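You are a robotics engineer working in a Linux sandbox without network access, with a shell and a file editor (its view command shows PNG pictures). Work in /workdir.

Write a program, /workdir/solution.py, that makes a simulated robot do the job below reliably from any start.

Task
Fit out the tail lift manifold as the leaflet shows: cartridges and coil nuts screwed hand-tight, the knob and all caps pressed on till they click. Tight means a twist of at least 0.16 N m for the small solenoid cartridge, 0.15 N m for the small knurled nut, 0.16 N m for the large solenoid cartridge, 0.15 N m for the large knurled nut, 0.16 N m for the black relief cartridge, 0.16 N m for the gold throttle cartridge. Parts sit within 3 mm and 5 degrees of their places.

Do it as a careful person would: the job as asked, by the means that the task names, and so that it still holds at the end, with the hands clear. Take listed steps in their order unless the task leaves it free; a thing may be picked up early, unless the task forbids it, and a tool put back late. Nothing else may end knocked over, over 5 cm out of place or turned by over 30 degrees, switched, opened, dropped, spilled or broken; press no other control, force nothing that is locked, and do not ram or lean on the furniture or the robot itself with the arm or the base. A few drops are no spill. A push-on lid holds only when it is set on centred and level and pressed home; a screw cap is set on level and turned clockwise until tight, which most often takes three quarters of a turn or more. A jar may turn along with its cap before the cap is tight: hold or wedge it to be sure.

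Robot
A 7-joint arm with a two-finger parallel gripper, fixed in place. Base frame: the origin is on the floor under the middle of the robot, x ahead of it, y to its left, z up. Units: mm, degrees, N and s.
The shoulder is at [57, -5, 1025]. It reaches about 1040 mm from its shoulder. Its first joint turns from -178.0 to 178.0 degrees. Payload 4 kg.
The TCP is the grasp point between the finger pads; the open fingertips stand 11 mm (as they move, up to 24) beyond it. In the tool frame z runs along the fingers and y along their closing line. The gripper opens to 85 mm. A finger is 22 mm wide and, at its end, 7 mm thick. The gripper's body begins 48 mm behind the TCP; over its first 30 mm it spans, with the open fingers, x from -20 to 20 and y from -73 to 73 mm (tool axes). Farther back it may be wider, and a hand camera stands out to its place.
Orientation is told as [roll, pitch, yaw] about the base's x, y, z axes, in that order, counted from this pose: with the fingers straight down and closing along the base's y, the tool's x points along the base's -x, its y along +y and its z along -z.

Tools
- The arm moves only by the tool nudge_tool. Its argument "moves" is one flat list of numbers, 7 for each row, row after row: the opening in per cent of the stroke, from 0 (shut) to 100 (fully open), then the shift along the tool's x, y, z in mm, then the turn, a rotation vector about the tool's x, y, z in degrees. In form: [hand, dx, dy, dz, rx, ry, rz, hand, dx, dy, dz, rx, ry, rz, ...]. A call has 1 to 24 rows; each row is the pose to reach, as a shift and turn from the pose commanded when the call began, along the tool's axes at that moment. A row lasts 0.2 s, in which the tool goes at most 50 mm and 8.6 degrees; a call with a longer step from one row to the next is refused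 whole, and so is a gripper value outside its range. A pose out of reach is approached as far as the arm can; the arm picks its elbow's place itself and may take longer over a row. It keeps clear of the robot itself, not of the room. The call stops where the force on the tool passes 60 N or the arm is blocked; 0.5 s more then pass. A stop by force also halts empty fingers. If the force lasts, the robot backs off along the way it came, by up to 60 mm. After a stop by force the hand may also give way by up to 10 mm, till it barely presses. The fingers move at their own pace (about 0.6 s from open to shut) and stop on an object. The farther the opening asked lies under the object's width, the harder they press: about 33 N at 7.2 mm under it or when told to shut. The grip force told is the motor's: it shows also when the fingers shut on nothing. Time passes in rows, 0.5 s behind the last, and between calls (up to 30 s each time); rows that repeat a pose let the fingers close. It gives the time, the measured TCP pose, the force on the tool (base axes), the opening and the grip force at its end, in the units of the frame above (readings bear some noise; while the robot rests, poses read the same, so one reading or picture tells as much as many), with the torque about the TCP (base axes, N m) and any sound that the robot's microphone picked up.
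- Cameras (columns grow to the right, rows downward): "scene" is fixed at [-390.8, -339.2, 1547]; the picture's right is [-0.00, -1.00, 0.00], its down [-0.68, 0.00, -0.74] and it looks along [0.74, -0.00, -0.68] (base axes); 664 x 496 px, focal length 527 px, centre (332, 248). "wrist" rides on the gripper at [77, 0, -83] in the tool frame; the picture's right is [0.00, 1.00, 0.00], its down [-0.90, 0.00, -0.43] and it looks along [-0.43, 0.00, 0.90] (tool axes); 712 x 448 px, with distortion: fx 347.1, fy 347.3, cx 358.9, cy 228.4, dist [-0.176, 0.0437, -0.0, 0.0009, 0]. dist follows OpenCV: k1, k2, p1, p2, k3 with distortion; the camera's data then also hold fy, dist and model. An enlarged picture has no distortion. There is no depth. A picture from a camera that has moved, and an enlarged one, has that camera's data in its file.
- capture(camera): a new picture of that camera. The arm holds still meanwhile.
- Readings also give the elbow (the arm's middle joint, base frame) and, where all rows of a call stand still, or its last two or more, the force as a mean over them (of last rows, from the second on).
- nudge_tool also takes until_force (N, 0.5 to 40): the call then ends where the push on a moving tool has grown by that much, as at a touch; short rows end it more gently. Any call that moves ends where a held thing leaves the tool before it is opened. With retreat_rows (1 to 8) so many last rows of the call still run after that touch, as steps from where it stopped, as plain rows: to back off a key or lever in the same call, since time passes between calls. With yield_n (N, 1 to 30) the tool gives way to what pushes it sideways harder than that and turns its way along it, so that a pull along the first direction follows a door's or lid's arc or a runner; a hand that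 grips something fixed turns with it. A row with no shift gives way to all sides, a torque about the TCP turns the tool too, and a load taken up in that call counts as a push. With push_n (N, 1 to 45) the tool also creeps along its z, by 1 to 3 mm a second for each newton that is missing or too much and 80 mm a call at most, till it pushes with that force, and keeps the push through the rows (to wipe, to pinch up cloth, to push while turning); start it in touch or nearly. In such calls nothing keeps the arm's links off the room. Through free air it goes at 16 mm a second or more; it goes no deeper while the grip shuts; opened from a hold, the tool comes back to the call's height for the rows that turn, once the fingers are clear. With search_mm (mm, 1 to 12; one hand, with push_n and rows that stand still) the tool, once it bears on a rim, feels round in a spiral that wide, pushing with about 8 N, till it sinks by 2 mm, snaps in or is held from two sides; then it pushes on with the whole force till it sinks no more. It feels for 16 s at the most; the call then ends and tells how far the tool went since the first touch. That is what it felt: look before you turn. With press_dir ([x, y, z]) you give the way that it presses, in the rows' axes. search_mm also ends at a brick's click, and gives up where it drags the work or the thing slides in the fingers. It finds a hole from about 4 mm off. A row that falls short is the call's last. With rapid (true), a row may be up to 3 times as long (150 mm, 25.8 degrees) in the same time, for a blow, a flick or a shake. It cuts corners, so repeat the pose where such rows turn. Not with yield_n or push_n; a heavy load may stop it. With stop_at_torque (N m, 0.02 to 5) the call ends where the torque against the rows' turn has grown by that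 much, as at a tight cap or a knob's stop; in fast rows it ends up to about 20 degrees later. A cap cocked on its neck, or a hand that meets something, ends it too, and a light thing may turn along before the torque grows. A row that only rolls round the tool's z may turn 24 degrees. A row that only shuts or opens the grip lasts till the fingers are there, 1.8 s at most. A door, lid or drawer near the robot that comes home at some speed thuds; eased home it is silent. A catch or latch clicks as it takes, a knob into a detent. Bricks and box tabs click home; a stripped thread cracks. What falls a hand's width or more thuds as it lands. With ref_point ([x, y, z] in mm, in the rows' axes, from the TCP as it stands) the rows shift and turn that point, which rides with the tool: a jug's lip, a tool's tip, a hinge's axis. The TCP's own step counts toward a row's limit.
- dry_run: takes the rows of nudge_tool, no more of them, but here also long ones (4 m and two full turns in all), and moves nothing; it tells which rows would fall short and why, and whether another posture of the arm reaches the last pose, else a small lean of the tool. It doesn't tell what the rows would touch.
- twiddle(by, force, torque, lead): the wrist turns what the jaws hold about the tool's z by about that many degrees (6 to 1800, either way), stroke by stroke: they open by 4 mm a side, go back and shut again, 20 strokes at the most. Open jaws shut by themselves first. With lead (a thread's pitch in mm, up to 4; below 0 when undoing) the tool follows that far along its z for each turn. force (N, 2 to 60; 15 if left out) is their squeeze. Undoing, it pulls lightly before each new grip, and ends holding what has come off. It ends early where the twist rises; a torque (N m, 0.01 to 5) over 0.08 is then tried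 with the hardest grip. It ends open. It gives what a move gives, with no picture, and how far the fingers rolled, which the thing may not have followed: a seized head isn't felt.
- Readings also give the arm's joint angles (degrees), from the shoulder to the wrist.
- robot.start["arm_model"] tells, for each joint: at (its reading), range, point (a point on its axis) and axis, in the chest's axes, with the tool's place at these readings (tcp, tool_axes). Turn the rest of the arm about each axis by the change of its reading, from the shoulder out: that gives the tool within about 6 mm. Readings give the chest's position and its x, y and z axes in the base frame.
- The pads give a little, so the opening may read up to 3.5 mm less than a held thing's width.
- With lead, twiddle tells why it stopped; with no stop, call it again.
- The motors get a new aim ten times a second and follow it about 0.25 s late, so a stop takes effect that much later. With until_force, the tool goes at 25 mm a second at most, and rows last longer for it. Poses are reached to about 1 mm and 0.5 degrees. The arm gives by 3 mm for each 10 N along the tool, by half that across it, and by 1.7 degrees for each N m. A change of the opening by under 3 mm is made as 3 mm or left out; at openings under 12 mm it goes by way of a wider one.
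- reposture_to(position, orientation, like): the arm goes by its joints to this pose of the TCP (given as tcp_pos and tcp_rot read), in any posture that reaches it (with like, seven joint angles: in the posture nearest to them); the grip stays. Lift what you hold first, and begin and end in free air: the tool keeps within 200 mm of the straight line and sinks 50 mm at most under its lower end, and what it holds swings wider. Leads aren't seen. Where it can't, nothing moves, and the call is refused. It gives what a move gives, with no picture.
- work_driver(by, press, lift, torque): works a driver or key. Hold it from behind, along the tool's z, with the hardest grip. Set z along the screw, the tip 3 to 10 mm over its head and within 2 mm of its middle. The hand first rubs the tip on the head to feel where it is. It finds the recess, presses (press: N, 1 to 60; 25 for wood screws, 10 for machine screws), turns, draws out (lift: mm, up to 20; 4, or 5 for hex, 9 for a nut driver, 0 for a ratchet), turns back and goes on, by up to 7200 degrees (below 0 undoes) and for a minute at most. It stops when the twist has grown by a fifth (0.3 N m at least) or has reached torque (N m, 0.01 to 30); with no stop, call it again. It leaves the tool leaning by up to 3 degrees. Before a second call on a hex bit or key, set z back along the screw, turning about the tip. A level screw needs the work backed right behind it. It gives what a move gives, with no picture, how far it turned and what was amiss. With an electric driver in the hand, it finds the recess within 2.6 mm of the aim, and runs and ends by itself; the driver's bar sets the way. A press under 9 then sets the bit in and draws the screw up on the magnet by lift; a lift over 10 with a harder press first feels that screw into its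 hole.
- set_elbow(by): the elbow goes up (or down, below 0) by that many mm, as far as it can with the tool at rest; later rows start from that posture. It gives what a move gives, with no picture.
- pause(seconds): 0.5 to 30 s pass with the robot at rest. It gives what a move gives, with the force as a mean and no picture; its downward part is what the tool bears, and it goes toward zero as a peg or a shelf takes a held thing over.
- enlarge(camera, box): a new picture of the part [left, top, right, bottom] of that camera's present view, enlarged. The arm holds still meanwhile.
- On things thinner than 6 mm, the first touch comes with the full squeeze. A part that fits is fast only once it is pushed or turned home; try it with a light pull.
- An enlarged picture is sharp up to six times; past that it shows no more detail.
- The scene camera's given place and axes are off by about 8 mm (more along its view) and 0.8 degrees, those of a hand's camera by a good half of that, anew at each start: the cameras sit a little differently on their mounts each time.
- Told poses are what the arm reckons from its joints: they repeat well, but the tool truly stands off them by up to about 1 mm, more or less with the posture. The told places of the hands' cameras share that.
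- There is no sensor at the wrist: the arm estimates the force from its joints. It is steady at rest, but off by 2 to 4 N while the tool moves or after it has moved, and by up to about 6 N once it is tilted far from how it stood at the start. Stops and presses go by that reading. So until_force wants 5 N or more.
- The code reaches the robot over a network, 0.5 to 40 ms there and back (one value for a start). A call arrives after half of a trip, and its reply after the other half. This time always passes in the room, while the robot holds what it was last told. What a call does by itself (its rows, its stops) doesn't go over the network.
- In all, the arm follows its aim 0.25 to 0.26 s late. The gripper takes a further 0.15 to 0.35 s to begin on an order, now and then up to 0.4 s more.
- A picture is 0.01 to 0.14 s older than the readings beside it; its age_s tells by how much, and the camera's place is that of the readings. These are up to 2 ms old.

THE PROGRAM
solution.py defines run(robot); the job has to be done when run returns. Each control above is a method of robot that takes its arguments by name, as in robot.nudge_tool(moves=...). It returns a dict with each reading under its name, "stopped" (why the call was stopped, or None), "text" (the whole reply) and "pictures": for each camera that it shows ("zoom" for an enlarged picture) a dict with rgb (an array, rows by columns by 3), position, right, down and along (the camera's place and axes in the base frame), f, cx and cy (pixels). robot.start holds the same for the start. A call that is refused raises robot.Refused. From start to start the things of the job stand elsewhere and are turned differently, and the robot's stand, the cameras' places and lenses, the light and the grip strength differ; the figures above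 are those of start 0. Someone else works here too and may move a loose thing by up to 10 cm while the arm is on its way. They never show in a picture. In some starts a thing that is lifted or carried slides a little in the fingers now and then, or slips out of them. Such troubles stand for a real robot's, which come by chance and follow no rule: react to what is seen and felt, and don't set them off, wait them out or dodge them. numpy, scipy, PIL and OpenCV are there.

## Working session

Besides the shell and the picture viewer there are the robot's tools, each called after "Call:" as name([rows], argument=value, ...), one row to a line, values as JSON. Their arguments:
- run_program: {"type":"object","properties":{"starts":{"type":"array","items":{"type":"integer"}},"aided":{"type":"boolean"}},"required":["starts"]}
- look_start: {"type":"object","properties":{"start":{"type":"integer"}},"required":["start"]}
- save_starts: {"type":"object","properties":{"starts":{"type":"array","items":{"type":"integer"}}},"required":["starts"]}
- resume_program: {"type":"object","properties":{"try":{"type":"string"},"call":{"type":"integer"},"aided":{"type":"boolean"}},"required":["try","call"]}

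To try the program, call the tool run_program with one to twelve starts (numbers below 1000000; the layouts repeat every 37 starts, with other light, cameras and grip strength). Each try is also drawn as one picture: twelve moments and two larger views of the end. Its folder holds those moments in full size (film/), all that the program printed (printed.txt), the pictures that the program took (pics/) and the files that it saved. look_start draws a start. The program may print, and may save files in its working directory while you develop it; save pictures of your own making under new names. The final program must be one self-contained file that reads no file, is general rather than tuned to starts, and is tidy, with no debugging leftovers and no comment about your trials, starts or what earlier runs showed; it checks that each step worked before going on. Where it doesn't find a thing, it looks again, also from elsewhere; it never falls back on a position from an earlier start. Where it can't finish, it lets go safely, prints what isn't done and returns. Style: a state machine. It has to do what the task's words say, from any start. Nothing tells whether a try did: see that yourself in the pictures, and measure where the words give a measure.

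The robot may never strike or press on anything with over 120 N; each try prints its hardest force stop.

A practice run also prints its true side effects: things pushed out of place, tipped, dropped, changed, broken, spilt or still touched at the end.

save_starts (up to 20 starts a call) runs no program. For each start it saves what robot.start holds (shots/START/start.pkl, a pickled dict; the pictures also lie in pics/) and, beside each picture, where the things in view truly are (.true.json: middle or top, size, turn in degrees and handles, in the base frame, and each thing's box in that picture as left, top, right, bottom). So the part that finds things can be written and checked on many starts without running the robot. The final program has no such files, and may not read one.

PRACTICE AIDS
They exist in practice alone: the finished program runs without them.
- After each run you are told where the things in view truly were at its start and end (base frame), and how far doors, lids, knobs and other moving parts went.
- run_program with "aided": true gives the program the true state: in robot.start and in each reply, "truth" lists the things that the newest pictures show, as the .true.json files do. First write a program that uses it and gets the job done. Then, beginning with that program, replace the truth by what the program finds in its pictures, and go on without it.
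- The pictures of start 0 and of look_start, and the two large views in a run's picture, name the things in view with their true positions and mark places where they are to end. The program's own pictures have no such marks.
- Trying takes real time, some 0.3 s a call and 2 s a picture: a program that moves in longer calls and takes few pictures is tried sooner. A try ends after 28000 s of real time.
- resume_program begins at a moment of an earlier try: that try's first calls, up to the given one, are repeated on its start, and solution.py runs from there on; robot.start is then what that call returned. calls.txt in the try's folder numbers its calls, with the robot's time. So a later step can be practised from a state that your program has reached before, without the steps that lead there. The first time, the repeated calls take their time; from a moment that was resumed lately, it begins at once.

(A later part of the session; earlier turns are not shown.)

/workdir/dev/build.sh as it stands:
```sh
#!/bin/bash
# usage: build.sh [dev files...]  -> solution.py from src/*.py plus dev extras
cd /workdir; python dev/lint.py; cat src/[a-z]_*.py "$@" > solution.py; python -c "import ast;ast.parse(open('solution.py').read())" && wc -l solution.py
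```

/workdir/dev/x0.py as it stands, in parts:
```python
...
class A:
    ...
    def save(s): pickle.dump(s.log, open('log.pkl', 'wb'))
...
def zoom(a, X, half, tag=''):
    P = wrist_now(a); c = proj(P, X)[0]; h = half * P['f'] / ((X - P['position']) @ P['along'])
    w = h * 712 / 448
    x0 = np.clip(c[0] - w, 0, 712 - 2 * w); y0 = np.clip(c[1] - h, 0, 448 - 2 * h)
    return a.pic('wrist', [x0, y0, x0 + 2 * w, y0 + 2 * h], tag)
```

```bash
cd /workdir && cat src/f_parts.py; ls tmp | grep -i -E 'leaf' | head; ls
```

```text
# ---------------------------------------------------------------- the parts and the leaflet's steps

TOPPLING = 108      # a tilt from which a part that was upside down drops on to its side


@dataclass(eq=False)
class Kind:
    """A sort of part.  Its bands, each (low, high, width, whether six-sided), are where the fingers may take it."""
    name: str
    family: str
    shape: Shape
    bands: list
    lying: tuple

    @property
    def length(self):
        return self.shape.corners[:, 2].max()

    @property
    def girth(self):
        return np.hypot(*self.shape.corners[:, :2].T).max()

    @property
    def head(self):
        """The band that takes the most twist."""
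        return self.bands[2 if self.family == 'cartridge' else 0]

    @property
    def stable(self):
        """The tilts in which it may be set down on the bench."""
        return (90,) if self.family == 'cartridge' else (0, 90)

    @property
    def likeness(self):
        """The least share of its outline that a picture bears out when its pose is right."""
        return .45 if self.family in ('cartridge', 'coil') else .62

    @cached_property
    def area(self):
        """The size of its outline, on average over all sides."""
        return np.linalg.norm(self.shape.skin[1], axis=1).sum() / 4

    @cached_property
    def core(self):
        """Its shape without a plug that stands out to one side."""
        return Shape(self.shape.solids[:1], self.shape.holes) if self.family == 'coil' else self.shape

    def tilts(self, any_way):
        """How it may rest: as it is laid out, or any way that it can after a fall."""
        if self.family == 'cartridge':
            return 0, 90
        return (0, 90) if any_way else (90,) if self is TAMPER else (0,)

    def resting(self, x, y, level, tilt, turn):
        """The part with its middle over a place of a level surface: upright, lying, toppling or upside down."""
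        slope, height = self.lying if tilt == 90 else (tilt, abs(rot('y', tilt)[2]) @ (self.lying[1], 0, self.length / 2))
        return Thing(self.shape, pose((x, y, level + height), rot('z', turn) @ rot('y', slope))
                     @ pose((0, 0, -self.length / 2)), self)


def cap(name, colour, width, height, mouth):
    shape = Shape([rod(width / 2, 0, height, colour, (0, 1))], [(0, 0, 0, mouth / 2, -1)], 3.)
    return Kind(name, 'cap', shape, [(0, height, width, False)], (90, width / 2))


def ring(name, family, colour, width, height, bore):
    holes = [(0, 0, height, bore / 2, 1), (0, 0, 0, bore / 2, -1)]
    shape = Shape([rod(width / 2, 0, height, colour, (.7, .7))], holes, 3.)
    return Kind(name, family, shape, [(0, height, width, False)], (90, width / 2))


def coil(name, width, height, bore):
    plug = box((-9, 9), (width / 2 - 3, width / 2 + 11), (height / 2 - 8, height / 2 + 8), 'metal')
    holes = [(0, 0, height, bore / 2, 1), (0, 0, 0, bore / 2, -1)]
    shape = Shape([rod(width / 2, 0, height, 'coil', (.7, .7)), plug], holes)
    return Kind(name, 'coil', shape, [(0, height, width, False)], (90, width / 2))


def cartridge(name, colour, nose, flats, above, lying):
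    solids = [rod(nose, 0, 10, 'steel', (1, 0)), rod(nose - 1.2, 10, 22, 'steel'), rod(nose + 1.3, 22, 36, colour),
              hexagon(flats, 36, 50, colour)]
    bands, low = [(0, 22, 2 * nose + 1.8, False), (22, 36, 2 * nose + 2.8, False), (36, 50, flats, True)], 50
    for radius, high, paint in above:
        solids.append(rod(radius, low, high, paint))
        bands += [(low, high, 2 * radius, False)] * (high - low > 17)
        low = high
    return Kind(name, 'cartridge', Shape(solids, spacing=3.), bands, lying)


RED = cap('red port cap', 'red', 24, 17, 19)
YELLOW = cap('yellow port cap', 'yellow', 20.8, 17, 15.8)
BLACK = cap('black port cap', 'black', 17.2, 17, 12.2)
BLUE = cap('blue port cap', 'blue', 28, 17, 23)
TAMPER = cap('orange tamper cap', 'orange', 23.8, 38.7, 18.8)
KNOB = cap('green throttle knob', 'green', 29.8, 18, 10)
SMALL_SPACER = ring('small coil spacer', 'spacer', 'white', 25, 9, 13.6)
LARGE_SPACER = ring('large coil spacer', 'spacer', 'white', 28, 9, 16.6)
SMALL_NUT = ring('small knurled nut', 'nut', 'black', 28, 15, 11)
LARGE_NUT = ring('large knurled nut', 'nut', 'black', 31, 15, 14)
SMALL_COIL = coil('small valve coil', 36.6, 40, 15)
LARGE_COIL = coil('large valve coil', 45.6, 50, 18)
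THROTTLE = cartridge('gold throttle cartridge', 'gold', 6.6, 27, [(8, 57, 'gold'), (4, 70, 'steel')], (79, 13.3))
RELIEF = cartridge('black relief cartridge', 'black', 9.6, 32, [(9, 68, 'black'), (6.2, 73, 'steel'), (3.5, 84, 'steel')],
                   (80, 17.))
SMALL_VALVE = cartridge('small solenoid cartridge', 'steel', 8.1, 27, [(6.4, 95, 'steel'), (5, 112, 'steel')], (90, 13.5))
LARGE_VALVE = cartridge('large solenoid cartridge', 'steel', 11.7, 36, [(7.9, 105, 'steel'), (6.4, 122, 'steel')], (90, 18.))


@dataclass(eq=False)
class Step:
    """A part and its place.  The heights are those of its lower end over the block: as it meets the place, when it
    is set on and when it is home.  A part that is screwed has to take the twist."""
    kind: Kind
    place: str
    meets: float
    rests: float
    home: float
    twist: float = 0.

    def seat(self, manifold, height):
        return manifold @ pose((*{**PORTS, **BORES}[self.place][:2], height))

    def __str__(self):
        return f'{self.kind.name} at {self.place}'


STEPS = [*(Step(kind, port, 22.3, 8.5, 8.5) for kind, port in zip((RED, YELLOW, YELLOW, BLACK, YELLOW, YELLOW, BLUE), PORTS)),
         Step(THROTTLE, 'FC', 0, -31.3, -36, .35), Step(RELIEF, 'RV', 0, -31.3, -36, .35),
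         Step(SMALL_VALVE, 'SV1', 0, -31.3, -36, .42), Step(LARGE_VALVE, 'SV2', 0, -31.3, -36, .42),
         Step(SMALL_SPACER, 'SV1', 76, 17, 14), Step(LARGE_SPACER, 'SV2', 86, 22, 14),
         Step(SMALL_COIL, 'SV1', 76, 23, 23), Step(LARGE_COIL, 'SV2', 86, 23, 23),
         Step(SMALL_NUT, 'SV1', 76, 73, 63, .27), Step(LARGE_NUT, 'SV2', 86, 83, 73, .27),
         Step(TAMPER, 'RV', 48, 14.5, 14.5), Step(KNOB, 'FC', 34, 21, 21)]
# The coils come up a second time, because tightening a nut may drag the coil under it round.
ORDER = STEPS[:-2] + [step for step in STEPS if step.kind.family == 'coil'] + STEPS[-2:]
LEAD = 1.5
dev
pics
runs
shots
solution.py
src
src_017
src_020
src_023
src_024
src_026
src_027
src_029
src_031
start0
tmp
```

```bash
cd /workdir && ls pics | head -30; ls tmp | head -80; ls dev
```

```text
a.png
b.png
ba.py
cal0.npy
coils.pkl
col.pkl
d1.py
e1.py
e2.py
e3.py
e4.py
e5.py
e6.py
ends032.png
f0.png
f1.png
f10.png
f13.png
f17.png
f2.png
f26.png
f29.png
f3.png
f33.png
f8.png
find.py
g1.py
hist.py
hist2.py
loc.pkl
loc.py
loose.pkl
ls.txt
lw.txt
m0.png
m1.png
m2.png
m3.png
m4.png
man.pkl
mem.py
mkloc.py
nl.py
o1
o1.txt
o2
o2.txt
ortho.py
p.png
p.py
prof
q.py
q2.py
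q3.py
r1.py
r2.py
r3.py
s5.py
s6.py
s7.py
s8.py
sh.py
shoves.pkl
solution_027.py
solution_032.py
stats.py
t10.py
t11.py
t12.py
t13.py
t14.py
t15.py
t2.py
t3.py
t4.py
t5.py
t6.py
t7.py
t8.py
t9.py
build.sh
drop.py
ed.py
ends.py
faults.sh
flip.py
lib.py
lint.py
log.py
ml.py
mont.py
only.py
pics.py
r1.py
r2.py
show.sh
t_find.py
trace.py
x0.py
x1.py
x2.py
x3.py
x4.py
x5.py
x6.py
```

```bash
cd /workdir && ls runs | head -12; ls runs/001_*/pics runs/002_*/pics 2>/dev/null | grep png | head -50; cat dev/x0.py | head -40
```

```text
003_start0
004_start0
005_start0
006_start0
007_start0
008_start0
009_start0
010_start0
011_start0
011_start1
011_start2
012_start2
import numpy as np, cv2, pickle, time, os
from scipy.spatial.transform import Rotation as Rot
np.set_printoptions(precision=2, suppress=True, linewidth=200)
R0 = np.diag([-1., 1., -1.])
def pose_of(r):
    return np.array(r['tcp_pos'], float), Rot.from_euler('xyz', r['tcp_rot'], degrees=True).as_matrix() @ R0
def Rz(a): return Rot.from_euler('z', a, degrees=True).as_matrix()
def Ry(a): return Rot.from_euler('y', a, degrees=True).as_matrix()
def Rx(a): return Rot.from_euler('x', a, degrees=True).as_matrix()
def down(yaw, lean=0.): return Rz(yaw) @ R0 @ Ry(lean)
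class A:
    def __init__(s, robot):
        s.r = robot; s.last = robot.start; s.hand = 100.; s.log = []
    def go(s, p, R, hand=None, step=40., rstep=7., hold=0, **kw):
        if hand is not None: s.hand = hand
        p = np.array(p, float)
        while True:
            p0, Ra = pose_of(s.last)
            d = Ra.T @ (p - p0); w = Rot.from_matrix(Ra.T @ R).as_rotvec(degrees=True)
            n = max(1, int(np.ceil(max(np.linalg.norm(d) / step, np.linalg.norm(w) / rstep))))
            rows = [[s.hand, *(d * k / n), *(w * k / n)] for k in range(1, min(n, 24 - hold) + 1)]
            rows += [rows[-1]] * hold
            t=time.time()
            s.last = s.r.nudge_tool(moves=[float(x) for r in rows for x in r], **kw)
            s.dt=time.time()-t
            if n <= 24 - hold or s.last['stopped']: break
        p0, Ra = pose_of(s.last)
        print('go', p, 'err', p0 - p, Rot.from_matrix(R.T @ Ra).as_rotvec(degrees=True), s.last['stopped'], 'F', s.last['contact_force'], 'w', s.last['width'], 't', s.last['time_s'], round(s.dt,2), list(s.last.get('pictures',{})))
        return s.last
    def rel(s, d, **kw):
        p, R = pose_of(s.last); return s.go(p + d, R, **kw)
    def pic(s, cam='wrist', box=None, tag=''):
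        t=time.time()
        r = s.r.capture(camera=cam) if box is None else s.r.enlarge(camera=cam, box=[int(b) for b in box])
        P = list(r['pictures'].values())[0]
        s.log.append(dict(tag=tag, cam=cam, box=box, pic=P, state={k: v for k, v in s.last.items() if k != 'pictures'}, truth=r.get('truth')))
        print('pic', len(s.log) - 1, tag, round(time.time()-t,2))
        return P
    def save(s): pickle.dump(s.log, open('log.pkl', 'wb'))
def proj(P, X):
```

```bash
cd /workdir && ls runs | tr '\n' ' ' | head -c 1500; echo; ls runs/003_start0/pics | grep png | tr '\n' ' '; ls shots | tr '\n' ' '; ls shots/0 shots/0/pics
```

```text
003_start0 004_start0 005_start0 006_start0 007_start0 008_start0 009_start0 010_start0 011_start0 011_start1 011_start2 012_start2 013_start10 013_start13 013_start17 013_start21 013_start26 013_start29 013_start3 013_start33 013_start5 013_start8 014_start0 015_start0 016_start0 017_start0 017_start1 017_start2 017_start3 017_start4 017_start6 018_start4 019_start4 020_start0 020_start1 020_start10 020_start21 020_start3 020_start4 020_start5 020_start8 021_start1 021_start11 021_start12 021_start13 021_start14 021_start15 021_start16 021_start17 021_start4 021_start5 021_start7 021_start9 022_start18 022_start19 022_start20 022_start22 023_start13 023_start23 023_start24 023_start25 023_start26 023_start27 023_start28 023_start29 024_start18 024_start19 024_start2 024_start20 024_start22 024_start6 025_start18 025_start19 025_start2 025_start20 025_start22 025_start3 025_start30 025_start31 025_start32 025_start33 025_start34 025_start6 026_start19 026_start20 026_start23 026_start24 026_start25 026_start26 026_start27 026_start28 026_start29 026_start30 026_start35 026_start36 027_start371 027_start375 027_start394 027_start395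 027_start396 027_start398 027_start399 027_start400 027_start405 027_start406 028_start13 028_start19 028_start30 028_start31 028_start375 028_start4 028_start42 028_start5 028_start79 028_start9 029_start116 029_start153 029_start19 029_start23 029_start28 029_start31 029_start56 029_start79 030_start1000 030_start1001 030_start1002 030_start1003 
000_scene.png 000_wrist.png 001_zoom.png 002_zoom.png 003_zoom.png 004_zoom.png 005_zoom.png 006_zoom.png 007_zoom.png 008_zoom.png 0 1 10 11 12 13 14 15 16 17 18 19 2 20 21 22 23 24 25 26 27 28 29 3 30 31 32 33 34 35 36 4 5 6 7 8 9 shots/0:
pics
start.pkl

shots/0/pics:
000_scene.json
000_scene.png
000_scene.true.json
000_wrist.json
000_wrist.png
000_wrist.true.json
```

```bash
cd /workdir && python - <<'EOF'
from PIL import Image
import glob
for r in ('003_start0','004_start0'):
    ps=sorted(glob.glob(f'runs/{r}/pics/*.png'))
    print(r,len(ps),Image.open(ps[-1]).size)
ps=sorted(glob.glob('runs/003_start0/pics/*zoom.png'))+sorted(glob.glob('runs/004_start0/pics/*.png'))[:12]
out=Image.new('RGB',(1500,4*210))
for i,p in enumerate(ps[:20]):
    out.paste(Image.open(p).convert('RGB').resize((300,200)),(300*(i%5),210*(i//5)))
out.save('tmp/p.png'); print([p.split('/')[1][:3]+p.split('/')[-1] for p in ps[:20]])
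EOF
```

```text
003_start0 10 (664, 496)
004_start0 33 (664, 496)
['003001_zoom.png', '003002_zoom.png', '003003_zoom.png', '003004_zoom.png', '003005_zoom.png', '003006_zoom.png', '003007_zoom.png', '003008_zoom.png', '004000_scene.png', '004000_wrist.png', '004002_wrist.png', '004003_zoom.png', '004005_zoom.png', '004008_zoom.png', '004010_zoom.png', '004012_zoom.png', '004014_zoom.png', '004017_zoom.png', '004019_wrist.png', '004022_wrist.png']
```

View /workdir/tmp/p.png

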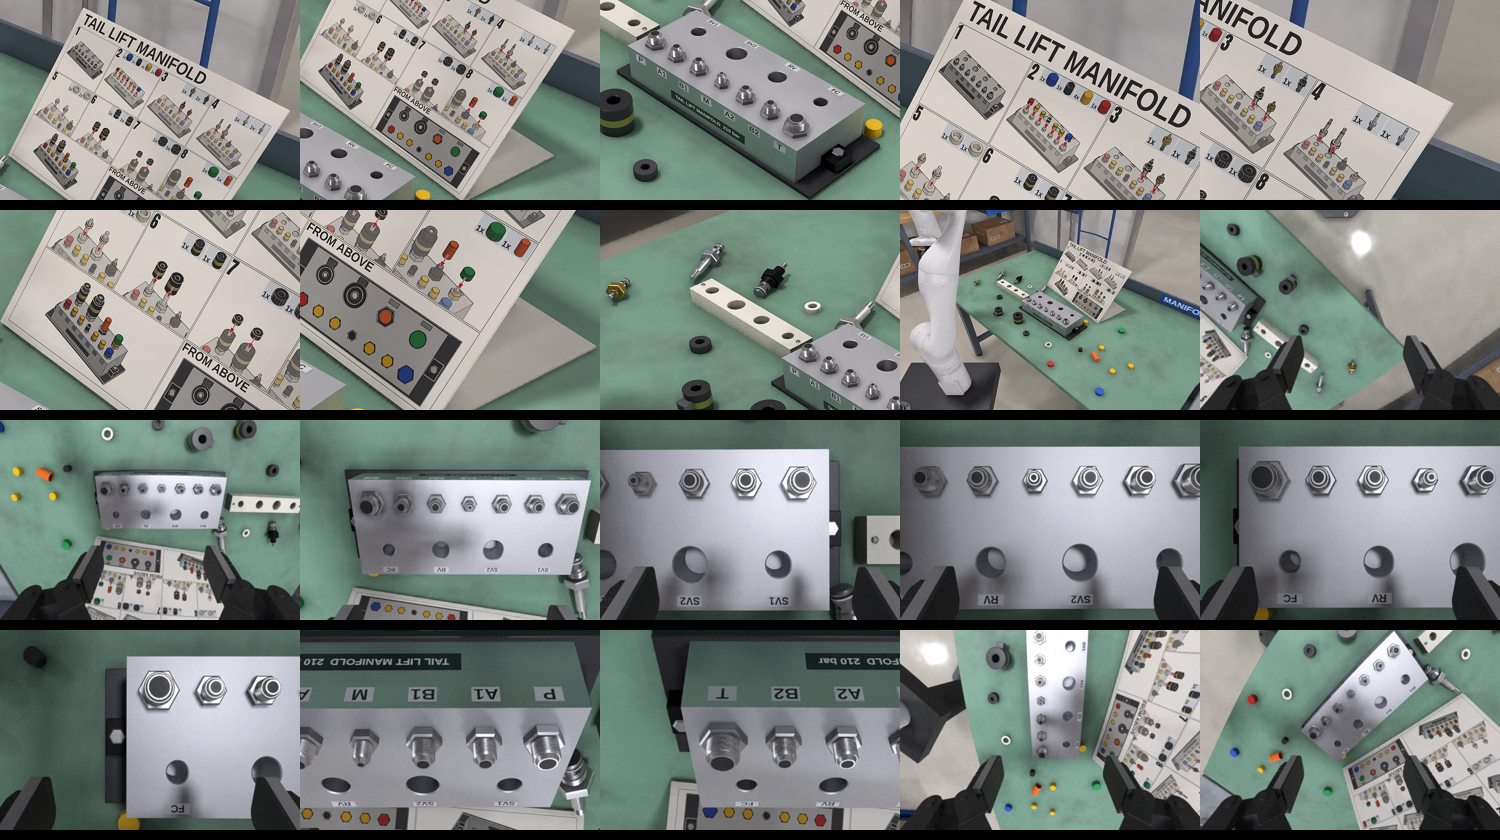

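```bash
cd /workdir && cat dev/trace.py && dev/build.sh dev/trace.py
```

```text
import pickle, sys, time, traceback, os
np.set_printoptions(precision=2, suppress=True, linewidth=220)
LOG, JOB, T0 = [], [], time.time()
def _pic(self, camera='wrist', frame=None):
    reply = self.robot.capture(camera=camera) if frame is None else self.robot.enlarge(camera=camera, box=frame)
    P = next(iter(reply['pictures'].values())); J = JOB[0]
    LOG.append(dict(tag=J.statename, step=STEPS.index(J.step) if J.todo else -1, pic={k: v for k, v in P.items() if k != 'rgb'}, png=cv2.imencode('.png', np.ascontiguousarray(P['rgb']))[1], zoom=frame,
                    tcp=self.tcp, width=self.width, joints=self.joints, truth=reply.get('truth'), t=self.reply['time_s'], fix=J.fix, gains=J.gains, M=J.manifold,
                    part=J.part and (J.part.kind.name, J.part.frame), hold=J.hold and J.hold.tool, held=J.held,
                    loose=J.bench and [(t.kind.name, t.frame) for t in J.bench.loose], fitted=J.bench and [(STEPS.index(s), t.frame) for s, t in J.bench.fitted.items()], leaflet=J.bench and J.bench.furniture[-1].frame, top=J.bench and J.bench.top))
    print(f'    pic {len(LOG) - 1}')
    return P
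Arm.picture = _pic
_call = Arm.call; NC = [0]
def _c(self, control, aim, **a):
    _call(self, control, aim, **a); r = self.reply; J = JOB[0]; NC[0] += 1
    p = untwist(inverse(J.manifold) @ self.tcp)[:3] if J.manifold is not None else self.tcp[:3, 3]
    ex = {k: v for k, v in a.items() if k not in ('moves', 'position', 'orientation', 'like', 'seconds', 'press_dir')}
    heard = [l for l in r['text'].split('\n') if l.startswith('heard')]
    print(f"    c{NC[0] + len(LOG)} {r['time_s']:.0f}s {control[:5]} n{len(a.get('moves', [])) // 7} {ex or ''} p{p} w{r['width']} F{np.array(r['contact_force'])} T{r['wrist_torque'][2]} j{self.joints.round().astype(int)} {(r['stopped'] or '').replace('stopped in row', 'STOP').replace('the force on the tool changed by as much as was asked', 'touch').split('; the comm')[0][:90]} {heard or ''}" + (' ' + ' | '.join(l for l in r['text'].split('\n') if l.startswith(('fingers rolled', 'stopped:', 'went', 'since'))) if 'search_mm' in a or control == 'twiddle' else ''))
Arm.call = _c
_fit = fit
def fit(thing, views, spreads, reaches, others=(), pivot=None):
    out = _fit(thing, views, spreads, reaches, others, pivot); name = sys._getframe(1).f_code.co_name; up = sys._getframe(2).f_code.co_name
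    if name in ('measure_hold', 'sighted') or name == 'settle' and up in ('approach', 'take', 'examine'):
        pv = pose(thing.middle) if pivot is None else pivot
        print(f'    fit {name}/{up} {untwist(inverse(pv) @ out[0].frame @ inverse(thing.frame) @ pv)} share {out[1]:.2f}')
    return out
_low = Space.low_route
def _l(self, *a):
    t = time.process_time(); p = _low(self, *a); print('    lane', p and (len(p), round(max(f[2, 3] for f in p) - BENCH)), f'{time.process_time() - t:.1f}s'); return p
Space.low_route = _l
_hollow = hollow
def hollow(*a):
    h = _hollow(*a); print('    hollow', h); return h
def _wrap(name):
    f = getattr(Job, name)
    def g(self):
        if time.time() - T0 > 3300: raise KeyboardInterrupt('watchdog')
        self.statename = name; print(f"{name.upper()} {self.step if self.todo else ''} t={self.arm.reply['time_s']:.0f} real={time.time() - T0:.0f} cpu={time.process_time():.0f}")
        try: r = f(self)
        except (ValueError, IndexError, cv2.error): traceback.print_exc(file=sys.stdout); raise
        if name in ('choose', 'make_room', 'clear_round') and r == self.approach:
            m = self.move; h = m.hold.tool; print(f'  plan {self.part.kind.name} at {untwist(inverse(self.manifold) @ pose(self.part.middle))[:3]} tilt {tilt_of(self.part.frame):.0f} tooltilt {180 - tilt_of(m.tool):.0f} phi {180 - tilt_of(h):.0f} tip {carry(h, (0, 0, tip(m.hold.width)))} w {m.hold.width:.0f} open {m.opening:.0f} cost {m.cost:.1f} aside {self.aside}')
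        if name == 'survey': print('  fix', untwist(self.fix), 'M', untwist(self.manifold), 'found', len(self.bench.loose), [(t.kind.name, round(float(t.share), 2)) for t in self.bench.loose if t.share < .6])
        return r
    g.__name__ = name; setattr(Job, name, g)
for _n in 'locate survey choose seek make_room approach examine take carry_over put_aside set_on press screw tighten inspect recover unload finish shove clear_round try_thread take_off align'.split():
    if hasattr(Job, _n): _wrap(_n)
_gauge = Job.gauge
def _g(self, part, view):
    o = _gauge(self, part, view); print('  gauge', o, 'proof', self.proof, [(round(wrap(t['yaw'] - heading(self.manifold[:3, 0]))), t['tilt']) for t in LOG[-1]['truth'] or [] if t['name'] == part.kind.name and part.kind.family == 'coil'] or ''); return o
Job.gauge = _g
_finish = Job.finish
def _f(self):
    _finish(self)
    if self.bench is None: return
    self.statename = 'verdict'; self.arm.grip(FULL); seen = {}
    for x, d in ((-100, 190), (0, 190), (150, 170)):
        self.look_at(carry(self.manifold, (x, 0, 40)), [self.manifold[:3, :3] @ unit(np.array((u, y, 1))) for y in (-.3, -.6, 0) for u in (0, -.3, .3)], d)
        for t in LOG[-1]['truth'] or []: seen[t['name'], tuple(t.get('centre', t.get('top', ())))] = t
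    bad = []
    for step in STEPS:
        want = carry(step.seat(self.manifold, step.home), step.kind.shape.middle)
        c = [(np.array(t['centre']) - want, t) for (n, _), t in seen.items() if n == step.kind.name and 'centre' in t]
        if not c: continue
        d, t = min(c, key=lambda e: np.linalg.norm(e[0])); yaw = wrap(t['yaw'] - heading(self.manifold[:3, 0])) * (step.kind.family == 'coil')
        print('  verdict', step, d @ self.manifold[:3, :3], t['tilt'], round(yaw, 1), t['yaw'])
        if (np.linalg.norm(d) > 4 or t['tilt'] > 3 or abs(yaw) > 3) and not (step.kind is YELLOW and abs(d[2]) < 1.5 and t['tilt'] < 3): bad.append(f'{step.place}:{step.kind.name}:{d.round(1)} {t["tilt"]} {yaw:.0f}')
    VERDICT.extend(bad)
VERDICT = []
_f.__name__ = 'finish'; Job.finish = _f
ONLY = None
def run(robot):
    out = sys.stdout; sys.stdout = open('out.txt', 'w', buffering=1)
    J = Job(robot); JOB.append(J); J.statename = ''
    if ONLY is not None: J.todo = [STEPS[i] for i in ONLY]
    try: J.run()
    except (Exception, KeyboardInterrupt): traceback.print_exc(file=sys.stdout); print('CRASH', file=out)
    finally: pickle.dump(LOG, open('log.pkl', 'wb')); print('left', len(J.skipped + J.todo), [str(s) for s in J.skipped + J.todo][:1], 'bad', len(VERDICT), VERDICT[:3], 'faults', sum(l.startswith('RECOVER') for l in open('out.txt')), f"t={J.arm.reply['time_s']:.0f} real={time.time() - T0:.0f}", file=out)
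unused []
unknown attrs set()
2556 solution.py
```

Call:
run_program(starts=[1029,1030,1031,1032,1033,1034,1035,1036,1037,1038], aided=true)

```text
start 1029: the program ran to its end; ended at 2133 s after 995 calls; force stops 0; side effects: none; picture: runs/033_start1029/film.png
truly, at the start (base frame, mm): small coil spacer middle [465.0, -30.0, 744.0], turned -172.0 degrees; small valve coil middle [779.0, 28.0, 760.0], turned -151.0 degrees; large coil spacer middle [684.0, 19.0, 744.0], turned -56.0 degrees; large valve coil middle [588.0, 79.0, 765.0], turned 1.0 degrees; small solenoid cartridge middle [633.0, -109.0, 753.0], turned -53.0 degrees; small knurled nut middle [398.0, -122.0, 747.0], turned 138.0 degrees; large solenoid cartridge middle [824.0, -97.0, 758.0], turned 145.0 degrees; large knurled nut middle [359.0, -160.0, 747.0], turned -147.0 degrees; black relief cartridge middle [478.0, -452.0, 757.0], turned -53.0 degrees; gold throttle cartridge middle [764.0, -178.0, 753.0], turned -125.0 degrees; orange tamper cap middle [90.0, -599.0, 752.0], turned -44.0 degrees; green throttle knob middle [391.0, -225.0, 749.0], turned -50.0 degrees; red port cap middle [240.0, -332.0, 748.0], turned 96.0 degrees; yellow port cap middle [246.0, -531.0, 748.0], turned 138.0 degrees; yellow port cap middle [299.0, -345.0, 748.0], turned -152.0 degrees; black port cap middle [-5.0, -497.0, 748.0], turned 70.0 degrees
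truly, at the end (base frame, mm): small coil spacer middle [545.0, -284.0, 827.0], turned 174.0 degrees; small valve coil middle [549.0, -287.0, 851.0], turned -134.0 degrees; large valve coil middle [499.0, -337.0, 856.0], turned -134.0 degrees; small solenoid cartridge middle [545.0, -284.0, 828.0], turned 15.0 degrees; small knurled nut middle [545.0, -284.0, 878.0], turned -20.0 degrees; large solenoid cartridge middle [496.0, -333.0, 833.0], turned 31.0 degrees; large knurled nut middle [496.0, -333.0, 888.0], turned -159.0 degrees; black relief cartridge middle [446.0, -383.0, 814.0], turned -60.0 degrees; gold throttle cartridge middle [397.0, -432.0, 807.0], turned 135.0 degrees; orange tamper cap middle [446.0, -383.0, 842.0], turned -180.0 degrees; green throttle knob middle [397.0, -432.0, 838.0], turned -64.0 degrees; red port cap middle [513.0, -231.0, 825.0], turned 156.0 degrees; yellow port cap middle [400.0, -344.0, 825.0], turned 122.0 degrees; yellow port cap middle [457.0, -287.0, 825.0], turned -92.0 degrees; black port cap middle [428.0, -315.0, 825.0], turned 159.0 degrees; yellow port cap middle [485.0, -259.0, 825.0], turned 99.0 degrees
left 0 [] bad 0 [] faults 10 t=2133 real=1218

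start 1030: the program ran to its end; ended at 1845 s after 846 calls; force stops 0; side effects: none; picture: runs/033_start1030/film.png
truly, at the start (base frame, mm): small coil spacer middle [479.0, 223.0, 744.0], turned 175.0 degrees; small valve coil middle [370.0, 437.0, 760.0], turned -163.0 degrees; large coil spacer middle [501.0, 647.0, 744.0], turned 143.0 degrees; large valve coil middle [492.0, 495.0, 765.0], turned -20.0 degrees; small solenoid cartridge middle [460.0, 391.0, 753.0], turned 142.0 degrees; small knurled nut middle [583.0, 733.0, 747.0], turned 26.0 degrees; large solenoid cartridge middle [405.0, 610.0, 758.0], turned -27.0 degrees; large knurled nut middle [454.0, 144.0, 747.0], turned 141.0 degrees; black relief cartridge middle [663.0, 477.0, 757.0], turned -34.0 degrees; gold throttle cartridge middle [342.0, 578.0, 753.0], turned 8.0 degrees; orange tamper cap middle [317.0, 48.0, 752.0], turned 37.0 degrees; green throttle knob middle [378.0, -181.0, 749.0], turned 179.0 degrees; red port cap middle [402.0, 261.0, 748.0], turned -134.0 degrees; yellow port cap middle [590.0, -107.0, 748.0], turned -36.0 degrees; yellow port cap middle [459.0, 64.0, 748.0], turned -162.0 degrees; black port cap middle [338.0, 162.0, 748.0], turned 14.0 degrees
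truly, at the end (base frame, mm): small valve coil middle [591.0, 335.0, 851.0], turned -90.0 degrees; large valve coil middle [591.0, 265.0, 856.0], turned -90.0 degrees; small solenoid cartridge middle [586.0, 335.0, 828.0], turned 131.0 degrees; small knurled nut middle [586.0, 335.0, 878.0], turned 14.0 degrees; large solenoid cartridge middle [586.0, 265.0, 833.0], turned -165.0 degrees; large knurled nut middle [586.0, 265.0, 888.0], turned 145.0 degrees; black relief cartridge middle [586.0, 195.0, 814.0], turned 164.0 degrees; gold throttle cartridge middle [586.0, 125.0, 807.0], turned -180.0 degrees; orange tamper cap middle [586.0, 195.0, 842.0], turned -77.0 degrees; green throttle knob middle [586.0, 125.0, 838.0], turned -136.0 degrees; red port cap middle [526.0, 350.0, 825.0], turned -118.0 degrees; yellow port cap middle [526.0, 190.0, 825.0], turned 24.0 degrees; yellow port cap middle [526.0, 310.0, 825.0], turned -117.0 degrees; black port cap middle [526.0, 230.0, 825.0], turned 28.0 degrees; yellow port cap middle [526.0, 150.0, 825.0], turned 123.0 degrees; yellow port cap middle [526.0, 270.0, 825.0], turned 13.0 degrees
left 0 [] bad 0 [] faults 0 t=1845 real=1098

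start 1031: the program ran to its end; ended at 1810 s after 803 calls; force stops 0; side effects: none; picture: runs/033_start1031/film.png
truly, at the start (base frame, mm): small valve coil middle [653.0, -349.0, 760.0], turned 12.0 degrees; large coil spacer middle [254.0, -267.0, 744.0], turned -75.0 degrees; large valve coil middle [379.0, -237.0, 765.0], turned -39.0 degrees; small solenoid cartridge middle [454.0, -78.0, 753.0], turned 19.0 degrees; small knurled nut middle [493.0, -14.0, 747.0], turned -66.0 degrees; large solenoid cartridge middle [636.0, -102.0, 758.0], turned -40.0 degrees; large knurled nut middle [487.0, -216.0, 747.0], turned 7.0 degrees; black relief cartridge middle [334.0, -315.0, 757.0], turned 99.0 degrees; gold throttle cartridge middle [398.0, -145.0, 753.0], turned 41.0 degrees; orange tamper cap middle [115.0, -448.0, 752.0], turned -119.0 degrees; green throttle knob middle [223.0, -422.0, 749.0], turned 168.0 degrees; red port cap middle [154.0, -396.0, 748.0], turned -105.0 degrees; yellow port cap middle [168.0, -734.0, 748.0], turned 147.0 degrees; yellow port cap middle [405.0, -565.0, 748.0], turned 102.0 degrees; black port cap middle [260.0, -340.0, 748.0], turned 103.0 degrees; yellow port cap middle [10.0, -531.0, 748.0], turned 164.0 degrees
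truly, at the end (base frame, mm): small coil spacer middle [475.0, -354.0, 827.0], turned -6.0 degrees; small valve coil middle [479.0, -358.0, 851.0], turned -134.0 degrees; large valve coil middle [429.0, -407.0, 856.0], turned -134.0 degrees; small solenoid cartridge middle [474.0, -354.0, 828.0], turned 1.0 degrees; large solenoid cartridge middle [425.0, -404.0, 833.0], turned 150.0 degrees; large knurled nut middle [425.0, -404.0, 888.0], turned -47.0 degrees; black relief cartridge middle [375.0, -453.0, 814.0], turned -69.0 degrees; gold throttle cartridge middle [326.0, -503.0, 807.0], turned -75.0 degrees; orange tamper cap middle [375.0, -453.0, 842.0], turned -152.0 degrees; green throttle knob middle [326.0, -503.0, 838.0], turned 168.0 degrees; yellow port cap middle [301.0, -443.0, 825.0], turned 131.0 degrees; yellow port cap middle [414.0, -330.0, 825.0], turned 177.0 degrees; black port cap middle [358.0, -386.0, 825.0], turned 88.0 degrees; yellow port cap middle [330.0, -414.0, 825.0], turned 164.0 degrees; yellow port cap middle [386.0, -358.0, 825.0], turned -109.0 degrees; blue port cap middle [273.0, -471.0, 825.0], turned 161.0 degrees
left 0 [] bad 0 [] faults 0 t=1810 real=1051

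start 1032: the program ran to its end; ended at 1870 s after 819 calls; force stops 0; side effects: none; picture: runs/033_start1032/film.png
truly, at the start (base frame, mm): small coil spacer middle [633.0, 72.0, 744.0], turned -47.0 degrees; small valve coil middle [725.0, 41.0, 760.0], turned 152.0 degrees; large coil spacer middle [754.0, 127.0, 744.0], turned -87.0 degrees; large valve coil middle [604.0, -14.0, 765.0], turned 150.0 degrees; small solenoid cartridge middle [628.0, -295.0, 753.0], turned 113.0 degrees; small knurled nut middle [833.0, -136.0, 747.0], turned -53.0 degrees; large solenoid cartridge middle [572.0, -138.0, 758.0], turned -83.0 degrees; large knurled nut middle [714.0, -208.0, 747.0], turned 48.0 degrees; black relief cartridge middle [338.0, -235.0, 757.0], turned 54.0 degrees; gold throttle cartridge middle [438.0, -103.0, 753.0], turned -92.0 degrees; orange tamper cap middle [229.0, -323.0, 752.0], turned 161.0 degrees; green throttle knob middle [143.0, -525.0, 749.0], turned -109.0 degrees; red port cap middle [541.0, -427.0, 748.0], turned 105.0 degrees; yellow port cap middle [441.0, -617.0, 748.0], turned 172.0 degrees; yellow port cap middle [410.0, -544.0, 748.0], turned -93.0 degrees; black port cap middle [307.0, -624.0, 748.0], turned 11.0 degrees
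truly, at the end (base frame, mm): small coil spacer middle [546.0, -283.0, 827.0], turned -81.0 degrees; small valve coil middle [549.0, -287.0, 851.0], turned -132.0 degrees; large valve coil middle [500.0, -337.0, 856.0], turned -136.0 degrees; small solenoid cartridge middle [545.0, -284.0, 828.0], turned 16.0 degrees; small knurled nut middle [545.0, -284.0, 878.0], turned -81.0 degrees; large solenoid cartridge middle [496.0, -333.0, 833.0], turned 46.0 degrees; large knurled nut middle [496.0, -333.0, 888.0], turned 13.0 degrees; black relief cartridge middle [446.0, -383.0, 814.0], turned 134.0 degrees; gold throttle cartridge middle [397.0, -432.0, 807.0], turned 135.0 degrees; orange tamper cap middle [446.0, -383.0, 842.0], turned -151.0 degrees; green throttle knob middle [397.0, -432.0, 838.0], turned -95.0 degrees; red port cap middle [513.0, -231.0, 825.0], turned 105.0 degrees; yellow port cap middle [372.0, -372.0, 825.0], turned 143.0 degrees; yellow port cap middle [457.0, -287.0, 825.0], turned -32.0 degrees; black port cap middle [429.0, -315.0, 825.0], turned 86.0 degrees; yellow port cap middle [400.0, -344.0, 825.0], turned 110.0 degrees
left 0 [] bad 1 ['SV1:small valve coil:[0.4 0.5 0. ] 0 3'] faults 0 t=1870 real=1108

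start 1033: the program ran to its end; ended at 1865 s after 792 calls; force stops 0; side effects: none; picture: runs/033_start1033/film.png
truly, at the start (base frame, mm): small coil spacer middle [503.0, -198.0, 744.0], turned -33.0 degrees; small valve coil middle [634.0, -43.0, 760.0], turned 96.0 degrees; large coil spacer middle [398.0, -316.0, 744.0], turned -31.0 degrees; large valve coil middle [917.0, -218.0, 765.0], turned -55.0 degrees; small solenoid cartridge middle [561.0, -146.0, 753.0], turned 106.0 degrees; small knurled nut middle [446.0, -148.0, 747.0], turned 112.0 degrees; large solenoid cartridge middle [850.0, 98.0, 758.0], turned -117.0 degrees; large knurled nut middle [578.0, -419.0, 747.0], turned 133.0 degrees; black relief cartridge middle [442.0, -257.0, 757.0], turned -104.0 degrees; gold throttle cartridge middle [730.0, -12.0, 753.0], turned -36.0 degrees; orange tamper cap middle [206.0, -497.0, 752.0], turned -42.0 degrees; green throttle knob middle [269.0, -603.0, 749.0], turned 15.0 degrees; red port cap middle [321.0, -447.0, 748.0], turned -38.0 degrees; yellow port cap middle [502.0, -509.0, 748.0], turned 7.0 degrees; yellow port cap middle [265.0, -459.0, 748.0], turned 108.0 degrees; black port cap middle [332.0, -282.0, 748.0], turned -122.0 degrees
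truly, at the end (base frame, mm): small valve coil middle [619.0, -288.0, 851.0], turned -136.0 degrees; large valve coil middle [571.0, -337.0, 856.0], turned -133.0 degrees; small solenoid cartridge middle [616.0, -284.0, 828.0], turned 90.0 degrees; small knurled nut middle [616.0, -284.0, 878.0], turned 82.0 degrees; large solenoid cartridge middle [566.0, -333.0, 833.0], turned 151.0 degrees; large knurled nut middle [566.0, -333.0, 888.0], turned 150.0 degrees; black relief cartridge middle [517.0, -383.0, 814.0], turned 134.0 degrees; gold throttle cartridge middle [467.0, -432.0, 807.0], turned 135.0 degrees; orange tamper cap middle [517.0, -383.0, 842.0], turned -133.0 degrees; green throttle knob middle [467.0, -432.0, 838.0], turned 44.0 degrees; red port cap middle [584.0, -231.0, 825.0], turned 22.0 degrees; yellow port cap middle [556.0, -259.0, 825.0], turned 177.0 degrees; yellow port cap middle [471.0, -344.0, 825.0], turned 165.0 degrees; black port cap middle [499.0, -315.0, 825.0], turned -76.0 degrees; yellow port cap middle [527.0, -287.0, 825.0], turned 72.0 degrees; yellow port cap middle [443.0, -372.0, 825.0], turned -155.0 degrees
left 0 [] bad 0 [] faults 1 t=1865 real=1059

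start 1034: the program ran to its end; ended at 1804 s after 796 calls; force stops 0; side effects: none; picture: runs/033_start1034/film.png
truly, at the start (base frame, mm): small coil spacer middle [520.0, -415.0, 744.0], turned -1.0 degrees; small valve coil middle [439.0, -168.0, 760.0], turned 95.0 degrees; large coil spacer middle [734.0, -182.0, 744.0], turned 83.0 degrees; large valve coil middle [353.0, -230.0, 765.0], turned 156.0 degrees; small solenoid cartridge middle [709.0, -252.0, 753.0], turned -145.0 degrees; small knurled nut middle [292.0, -337.0, 747.0], turned -75.0 degrees; large solenoid cartridge middle [626.0, -82.0, 758.0], turned 130.0 degrees; large knurled nut middle [188.0, -349.0, 747.0], turned 46.0 degrees; black relief cartridge middle [638.0, -301.0, 757.0], turned 2.0 degrees; gold throttle cartridge middle [496.0, -97.0, 753.0], turned -173.0 degrees; orange tamper cap middle [241.0, -591.0, 752.0], turned -38.0 degrees; green throttle knob middle [135.0, -716.0, 749.0], turned -61.0 degrees; red port cap middle [258.0, -279.0, 748.0], turned -6.0 degrees; yellow port cap middle [141.0, -570.0, 748.0], turned 45.0 degrees; yellow port cap middle [-15.0, -491.0, 748.0], turned -169.0 degrees; black port cap middle [258.0, -815.0, 748.0], turned 78.0 degrees
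truly, at the end (base frame, mm): small coil spacer middle [474.0, -355.0, 827.0], turned 29.0 degrees; small valve coil middle [478.0, -358.0, 851.0], turned -135.0 degrees; large valve coil middle [428.0, -408.0, 856.0], turned -134.0 degrees; small solenoid cartridge middle [474.0, -354.0, 828.0], turned -44.0 degrees; small knurled nut middle [474.0, -354.0, 878.0], turned -78.0 degrees; large solenoid cartridge middle [425.0, -404.0, 833.0], turned 46.0 degrees; large knurled nut middle [425.0, -404.0, 888.0], turned 58.0 degrees; black relief cartridge middle [375.0, -453.0, 814.0], turned -89.0 degrees; gold throttle cartridge middle [326.0, -503.0, 807.0], turned -45.0 degrees; orange tamper cap middle [375.0, -453.0, 842.0], turned -164.0 degrees; green throttle knob middle [326.0, -503.0, 838.0], turned -31.0 degrees; red port cap middle [443.0, -301.0, 825.0], turned 55.0 degrees; yellow port cap middle [414.0, -330.0, 825.0], turned 29.0 degrees; yellow port cap middle [329.0, -414.0, 825.0], turned -154.0 degrees; black port cap middle [358.0, -386.0, 825.0], turned 49.0 degrees; yellow port cap middle [301.0, -443.0, 825.0], turned -133.0 degrees
left 0 [] bad 0 [] faults 0 t=1804 real=1037

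start 1035: the program ran to its end; ended at 1958 s after 872 calls; force stops 0; side effects: none; picture: runs/033_start1035/film.png
truly, at the start (base frame, mm): small coil spacer middle [632.0, 90.0, 744.0], turned 95.0 degrees; small valve coil middle [717.0, 49.0, 760.0], turned -41.0 degrees; large coil spacer middle [459.0, -59.0, 744.0], turned 24.0 degrees; large valve coil middle [918.0, -93.0, 765.0], turned 14.0 degrees; small solenoid cartridge middle [752.0, -116.0, 753.0], turned 120.0 degrees; small knurled nut middle [523.0, 35.0, 747.0], turned -18.0 degrees; large solenoid cartridge middle [381.0, -177.0, 758.0], turned 147.0 degrees; large knurled nut middle [512.0, -417.0, 747.0], turned -162.0 degrees; black relief cartridge middle [592.0, -43.0, 757.0], turned -56.0 degrees; gold throttle cartridge middle [517.0, -113.0, 753.0], turned -99.0 degrees; orange tamper cap middle [277.0, -526.0, 752.0], turned -170.0 degrees; green throttle knob middle [276.0, -600.0, 749.0], turned -45.0 degrees; red port cap middle [126.0, -453.0, 748.0], turned 83.0 degrees; yellow port cap middle [156.0, -404.0, 748.0], turned 53.0 degrees; yellow port cap middle [249.0, -421.0, 748.0], turned -101.0 degrees; black port cap middle [288.0, -376.0, 748.0], turned 141.0 degrees
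truly, at the end (base frame, mm): small coil spacer middle [581.0, -248.0, 827.0], turned 89.0 degrees; small valve coil middle [584.0, -252.0, 851.0], turned -135.0 degrees; large valve coil middle [535.0, -302.0, 856.0], turned -137.0 degrees; small solenoid cartridge middle [580.0, -248.0, 828.0], turned 27.0 degrees; small knurled nut middle [580.0, -248.0, 878.0], turned -63.0 degrees; large solenoid cartridge middle [531.0, -298.0, 833.0], turned 151.0 degrees; large knurled nut middle [531.0, -298.0, 888.0], turned -160.0 degrees; black relief cartridge middle [481.0, -347.0, 814.0], turned -57.0 degrees; gold throttle cartridge middle [432.0, -397.0, 807.0], turned 135.0 degrees; orange tamper cap middle [481.0, -347.0, 842.0], turned -148.0 degrees; green throttle knob middle [432.0, -397.0, 838.0], turned -15.0 degrees; red port cap middle [549.0, -195.0, 825.0], turned 159.0 degrees; yellow port cap middle [407.0, -337.0, 825.0], turned 38.0 degrees; yellow port cap middle [492.0, -252.0, 825.0], turned -41.0 degrees; black port cap middle [464.0, -280.0, 825.0], turned -172.0 degrees; yellow port cap middle [436.0, -308.0, 825.0], turned 71.0 degrees
left 0 [] bad 0 [] faults 2 t=1958 real=1084

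start 1036: the program ran to its end; ended at 1969 s after 910 calls; force stops 0; side effects: none; picture: runs/033_start1036/film.png
truly, at the start (base frame, mm): small coil spacer middle [725.0, -218.0, 744.0], turned -17.0 degrees; small valve coil middle [474.0, -79.0, 760.0], turned 51.0 degrees; large coil spacer middle [259.0, -325.0, 744.0], turned -66.0 degrees; large valve coil middle [424.0, -181.0, 765.0], turned -57.0 degrees; small solenoid cartridge middle [857.0, -36.0, 753.0], turned -106.0 degrees; small knurled nut middle [330.0, -227.0, 747.0], turned -56.0 degrees; large solenoid cartridge middle [666.0, -283.0, 757.0], turned 60.0 degrees; large knurled nut middle [619.0, -62.0, 747.0], turned -69.0 degrees; black relief cartridge middle [797.0, -149.0, 757.0], turned 62.0 degrees; gold throttle cartridge middle [771.0, 91.0, 753.0], turned -97.0 degrees; orange tamper cap middle [186.0, -514.0, 752.0], turned -162.0 degrees; green throttle knob middle [346.0, -655.0, 749.0], turned -138.0 degrees; red port cap middle [151.0, -335.0, 748.0], turned -37.0 degrees; yellow port cap middle [406.0, -501.0, 748.0], turned -112.0 degrees; yellow port cap middle [236.0, -547.0, 748.0], turned -109.0 degrees; black port cap middle [228.0, -458.0, 748.0], turned -33.0 degrees
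truly, at the end (base frame, mm): small coil spacer middle [545.0, -283.0, 827.0], turned -17.0 degrees; small valve coil middle [549.0, -287.0, 851.0], turned -135.0 degrees; large valve coil middle [499.0, -337.0, 856.0], turned -133.0 degrees; small solenoid cartridge middle [545.0, -284.0, 828.0], turned -1.0 degrees; large solenoid cartridge middle [496.0, -333.0, 833.0], turned -151.0 degrees; large knurled nut middle [496.0, -333.0, 888.0], turned -123.0 degrees; black relief cartridge middle [446.0, -383.0, 814.0], turned 135.0 degrees; gold throttle cartridge middle [397.0, -432.0, 807.0], turned 149.0 degrees; orange tamper cap middle [446.0, -383.0, 842.0], turned -151.0 degrees; green throttle knob middle [397.0, -432.0, 838.0], turned -122.0 degrees; red port cap middle [513.0, -231.0, 825.0], turned 34.0 degrees; yellow port cap middle [485.0, -259.0, 825.0], turned 127.0 degrees; yellow port cap middle [457.0, -287.0, 825.0], turned -33.0 degrees; black port cap middle [428.0, -315.0, 825.0], turned 41.0 degrees; yellow port cap middle [372.0, -372.0, 825.0], turned -169.0 degrees; yellow port cap middle [400.0, -344.0, 825.0], turned -113.0 degrees
left 0 [] bad 0 [] faults 3 t=1969 real=1123

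start 1037: the program ran to its end; ended at 1821 s after 820 calls; force stops 0; side effects: none; picture: runs/033_start1037/film.png
truly, at the start (base frame, mm): small coil spacer middle [623.0, -28.0, 744.0], turned 23.0 degrees; small valve coil middle [415.0, -249.0, 760.0], turned -109.0 degrees; large coil spacer middle [727.0, -43.0, 744.0], turned -78.0 degrees; large valve coil middle [839.0, -237.0, 765.0], turned -112.0 degrees; small solenoid cartridge middle [655.0, -341.0, 753.0], turned -70.0 degrees; small knurled nut middle [768.0, -191.0, 747.0], turned 139.0 degrees; large solenoid cartridge middle [637.0, -164.0, 758.0], turned 109.0 degrees; large knurled nut middle [408.0, -336.0, 747.0], turned 29.0 degrees; black relief cartridge middle [517.0, -66.0, 757.0], turned -72.0 degrees; gold throttle cartridge middle [671.0, 69.0, 753.0], turned 0.0 degrees; orange tamper cap middle [461.0, -205.0, 752.0], turned 163.0 degrees; green throttle knob middle [283.0, -351.0, 749.0], turned -3.0 degrees; red port cap middle [190.0, -728.0, 748.0], turned -10.0 degrees; yellow port cap middle [567.0, -480.0, 748.0], turned 143.0 degrees; yellow port cap middle [162.0, -539.0, 748.0], turned 146.0 degrees; black port cap middle [318.0, -660.0, 748.0], turned -52.0 degrees
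truly, at the end (base frame, mm): small coil spacer middle [581.0, -319.0, 827.0], turned 8.0 degrees; small valve coil middle [584.0, -322.0, 851.0], turned -134.0 degrees; large valve coil middle [535.0, -372.0, 856.0], turned -135.0 degrees; small solenoid cartridge middle [580.0, -319.0, 828.0], turned 16.0 degrees; small knurled nut middle [580.0, -319.0, 878.0], turned 110.0 degrees; large solenoid cartridge middle [531.0, -369.0, 833.0], turned 46.0 degrees; large knurled nut middle [531.0, -369.0, 888.0], turned -172.0 degrees; black relief cartridge middle [481.0, -418.0, 814.0], turned 120.0 degrees; gold throttle cartridge middle [432.0, -467.0, 807.0], turned 60.0 degrees; orange tamper cap middle [481.0, -418.0, 842.0], turned -147.0 degrees; green throttle knob middle [432.0, -467.0, 838.0], turned 13.0 degrees; red port cap middle [549.0, -266.0, 825.0], turned 67.0 degrees; yellow port cap middle [520.0, -294.0, 825.0], turned -128.0 degrees; yellow port cap middle [407.0, -407.0, 825.0], turned -139.0 degrees; black port cap middle [464.0, -351.0, 825.0], turned 23.0 degrees; yellow port cap middle [492.0, -323.0, 825.0], turned 64.0 degrees
left 0 [] bad 0 [] faults 0 t=1821 real=1056

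start 1038: the program ran to its end; ended at 1864 s after 814 calls; force stops 0; side effects: none; picture: runs/033_start1038/film.png
truly, at the start (base frame, mm): small coil spacer middle [617.0, -271.0, 744.0], turned 48.0 degrees; small valve coil middle [785.0, 22.0, 760.0], turned -174.0 degrees; large coil spacer middle [285.0, -220.0, 744.0], turned -137.0 degrees; large valve coil middle [555.0, -61.0, 765.0], turned -147.0 degrees; small solenoid cartridge middle [656.0, -15.0, 753.0], turned 139.0 degrees; small knurled nut middle [501.0, -95.0, 747.0], turned 39.0 degrees; large solenoid cartridge middle [617.0, 80.0, 758.0], turned -176.0 degrees; large knurled nut middle [499.0, -473.0, 747.0], turned -18.0 degrees; black relief cartridge middle [346.0, -299.0, 757.0], turned 15.0 degrees; gold throttle cartridge middle [668.0, -144.0, 781.0], turned 26.0 degrees; orange tamper cap middle [441.0, -172.0, 752.0], turned -68.0 degrees; green throttle knob middle [207.0, -630.0, 749.0], turned 52.0 degrees; red port cap middle [138.0, -522.0, 748.0], turned 40.0 degrees; yellow port cap middle [244.0, -367.0, 748.0], turned 30.0 degrees; yellow port cap middle [262.0, -527.0, 748.0], turned 100.0 degrees; black port cap middle [134.0, -466.0, 748.0], turned 104.0 degrees
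truly, at the end (base frame, mm): small coil spacer middle [510.0, -319.0, 827.0], turned 54.0 degrees; small valve coil middle [513.0, -323.0, 851.0], turned -134.0 degrees; large valve coil middle [464.0, -372.0, 856.0], turned -136.0 degrees; small solenoid cartridge middle [510.0, -319.0, 828.0], turned -44.0 degrees; small knurled nut middle [510.0, -319.0, 878.0], turned 8.0 degrees; large solenoid cartridge middle [460.0, -369.0, 833.0], turned 149.0 degrees; large knurled nut middle [460.0, -369.0, 888.0], turned -38.0 degrees; black relief cartridge middle [411.0, -418.0, 814.0], turned -75.0 degrees; gold throttle cartridge middle [361.0, -467.0, 807.0], turned -15.0 degrees; orange tamper cap middle [411.0, -418.0, 842.0], turned -115.0 degrees; green throttle knob middle [361.0, -467.0, 838.0], turned 67.0 degrees; yellow port cap middle [421.0, -323.0, 825.0], turned 90.0 degrees; yellow port cap middle [365.0, -379.0, 825.0], turned 113.0 degrees; black port cap middle [393.0, -351.0, 825.0], turned 64.0 degrees; yellow port cap middle [336.0, -407.0, 825.0], turned -117.0 degrees; yellow port cap middle [450.0, -294.0, 825.0], turned 73.0 degrees
left 0 [] bad 0 [] faults 1 t=1864 real=1054
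```

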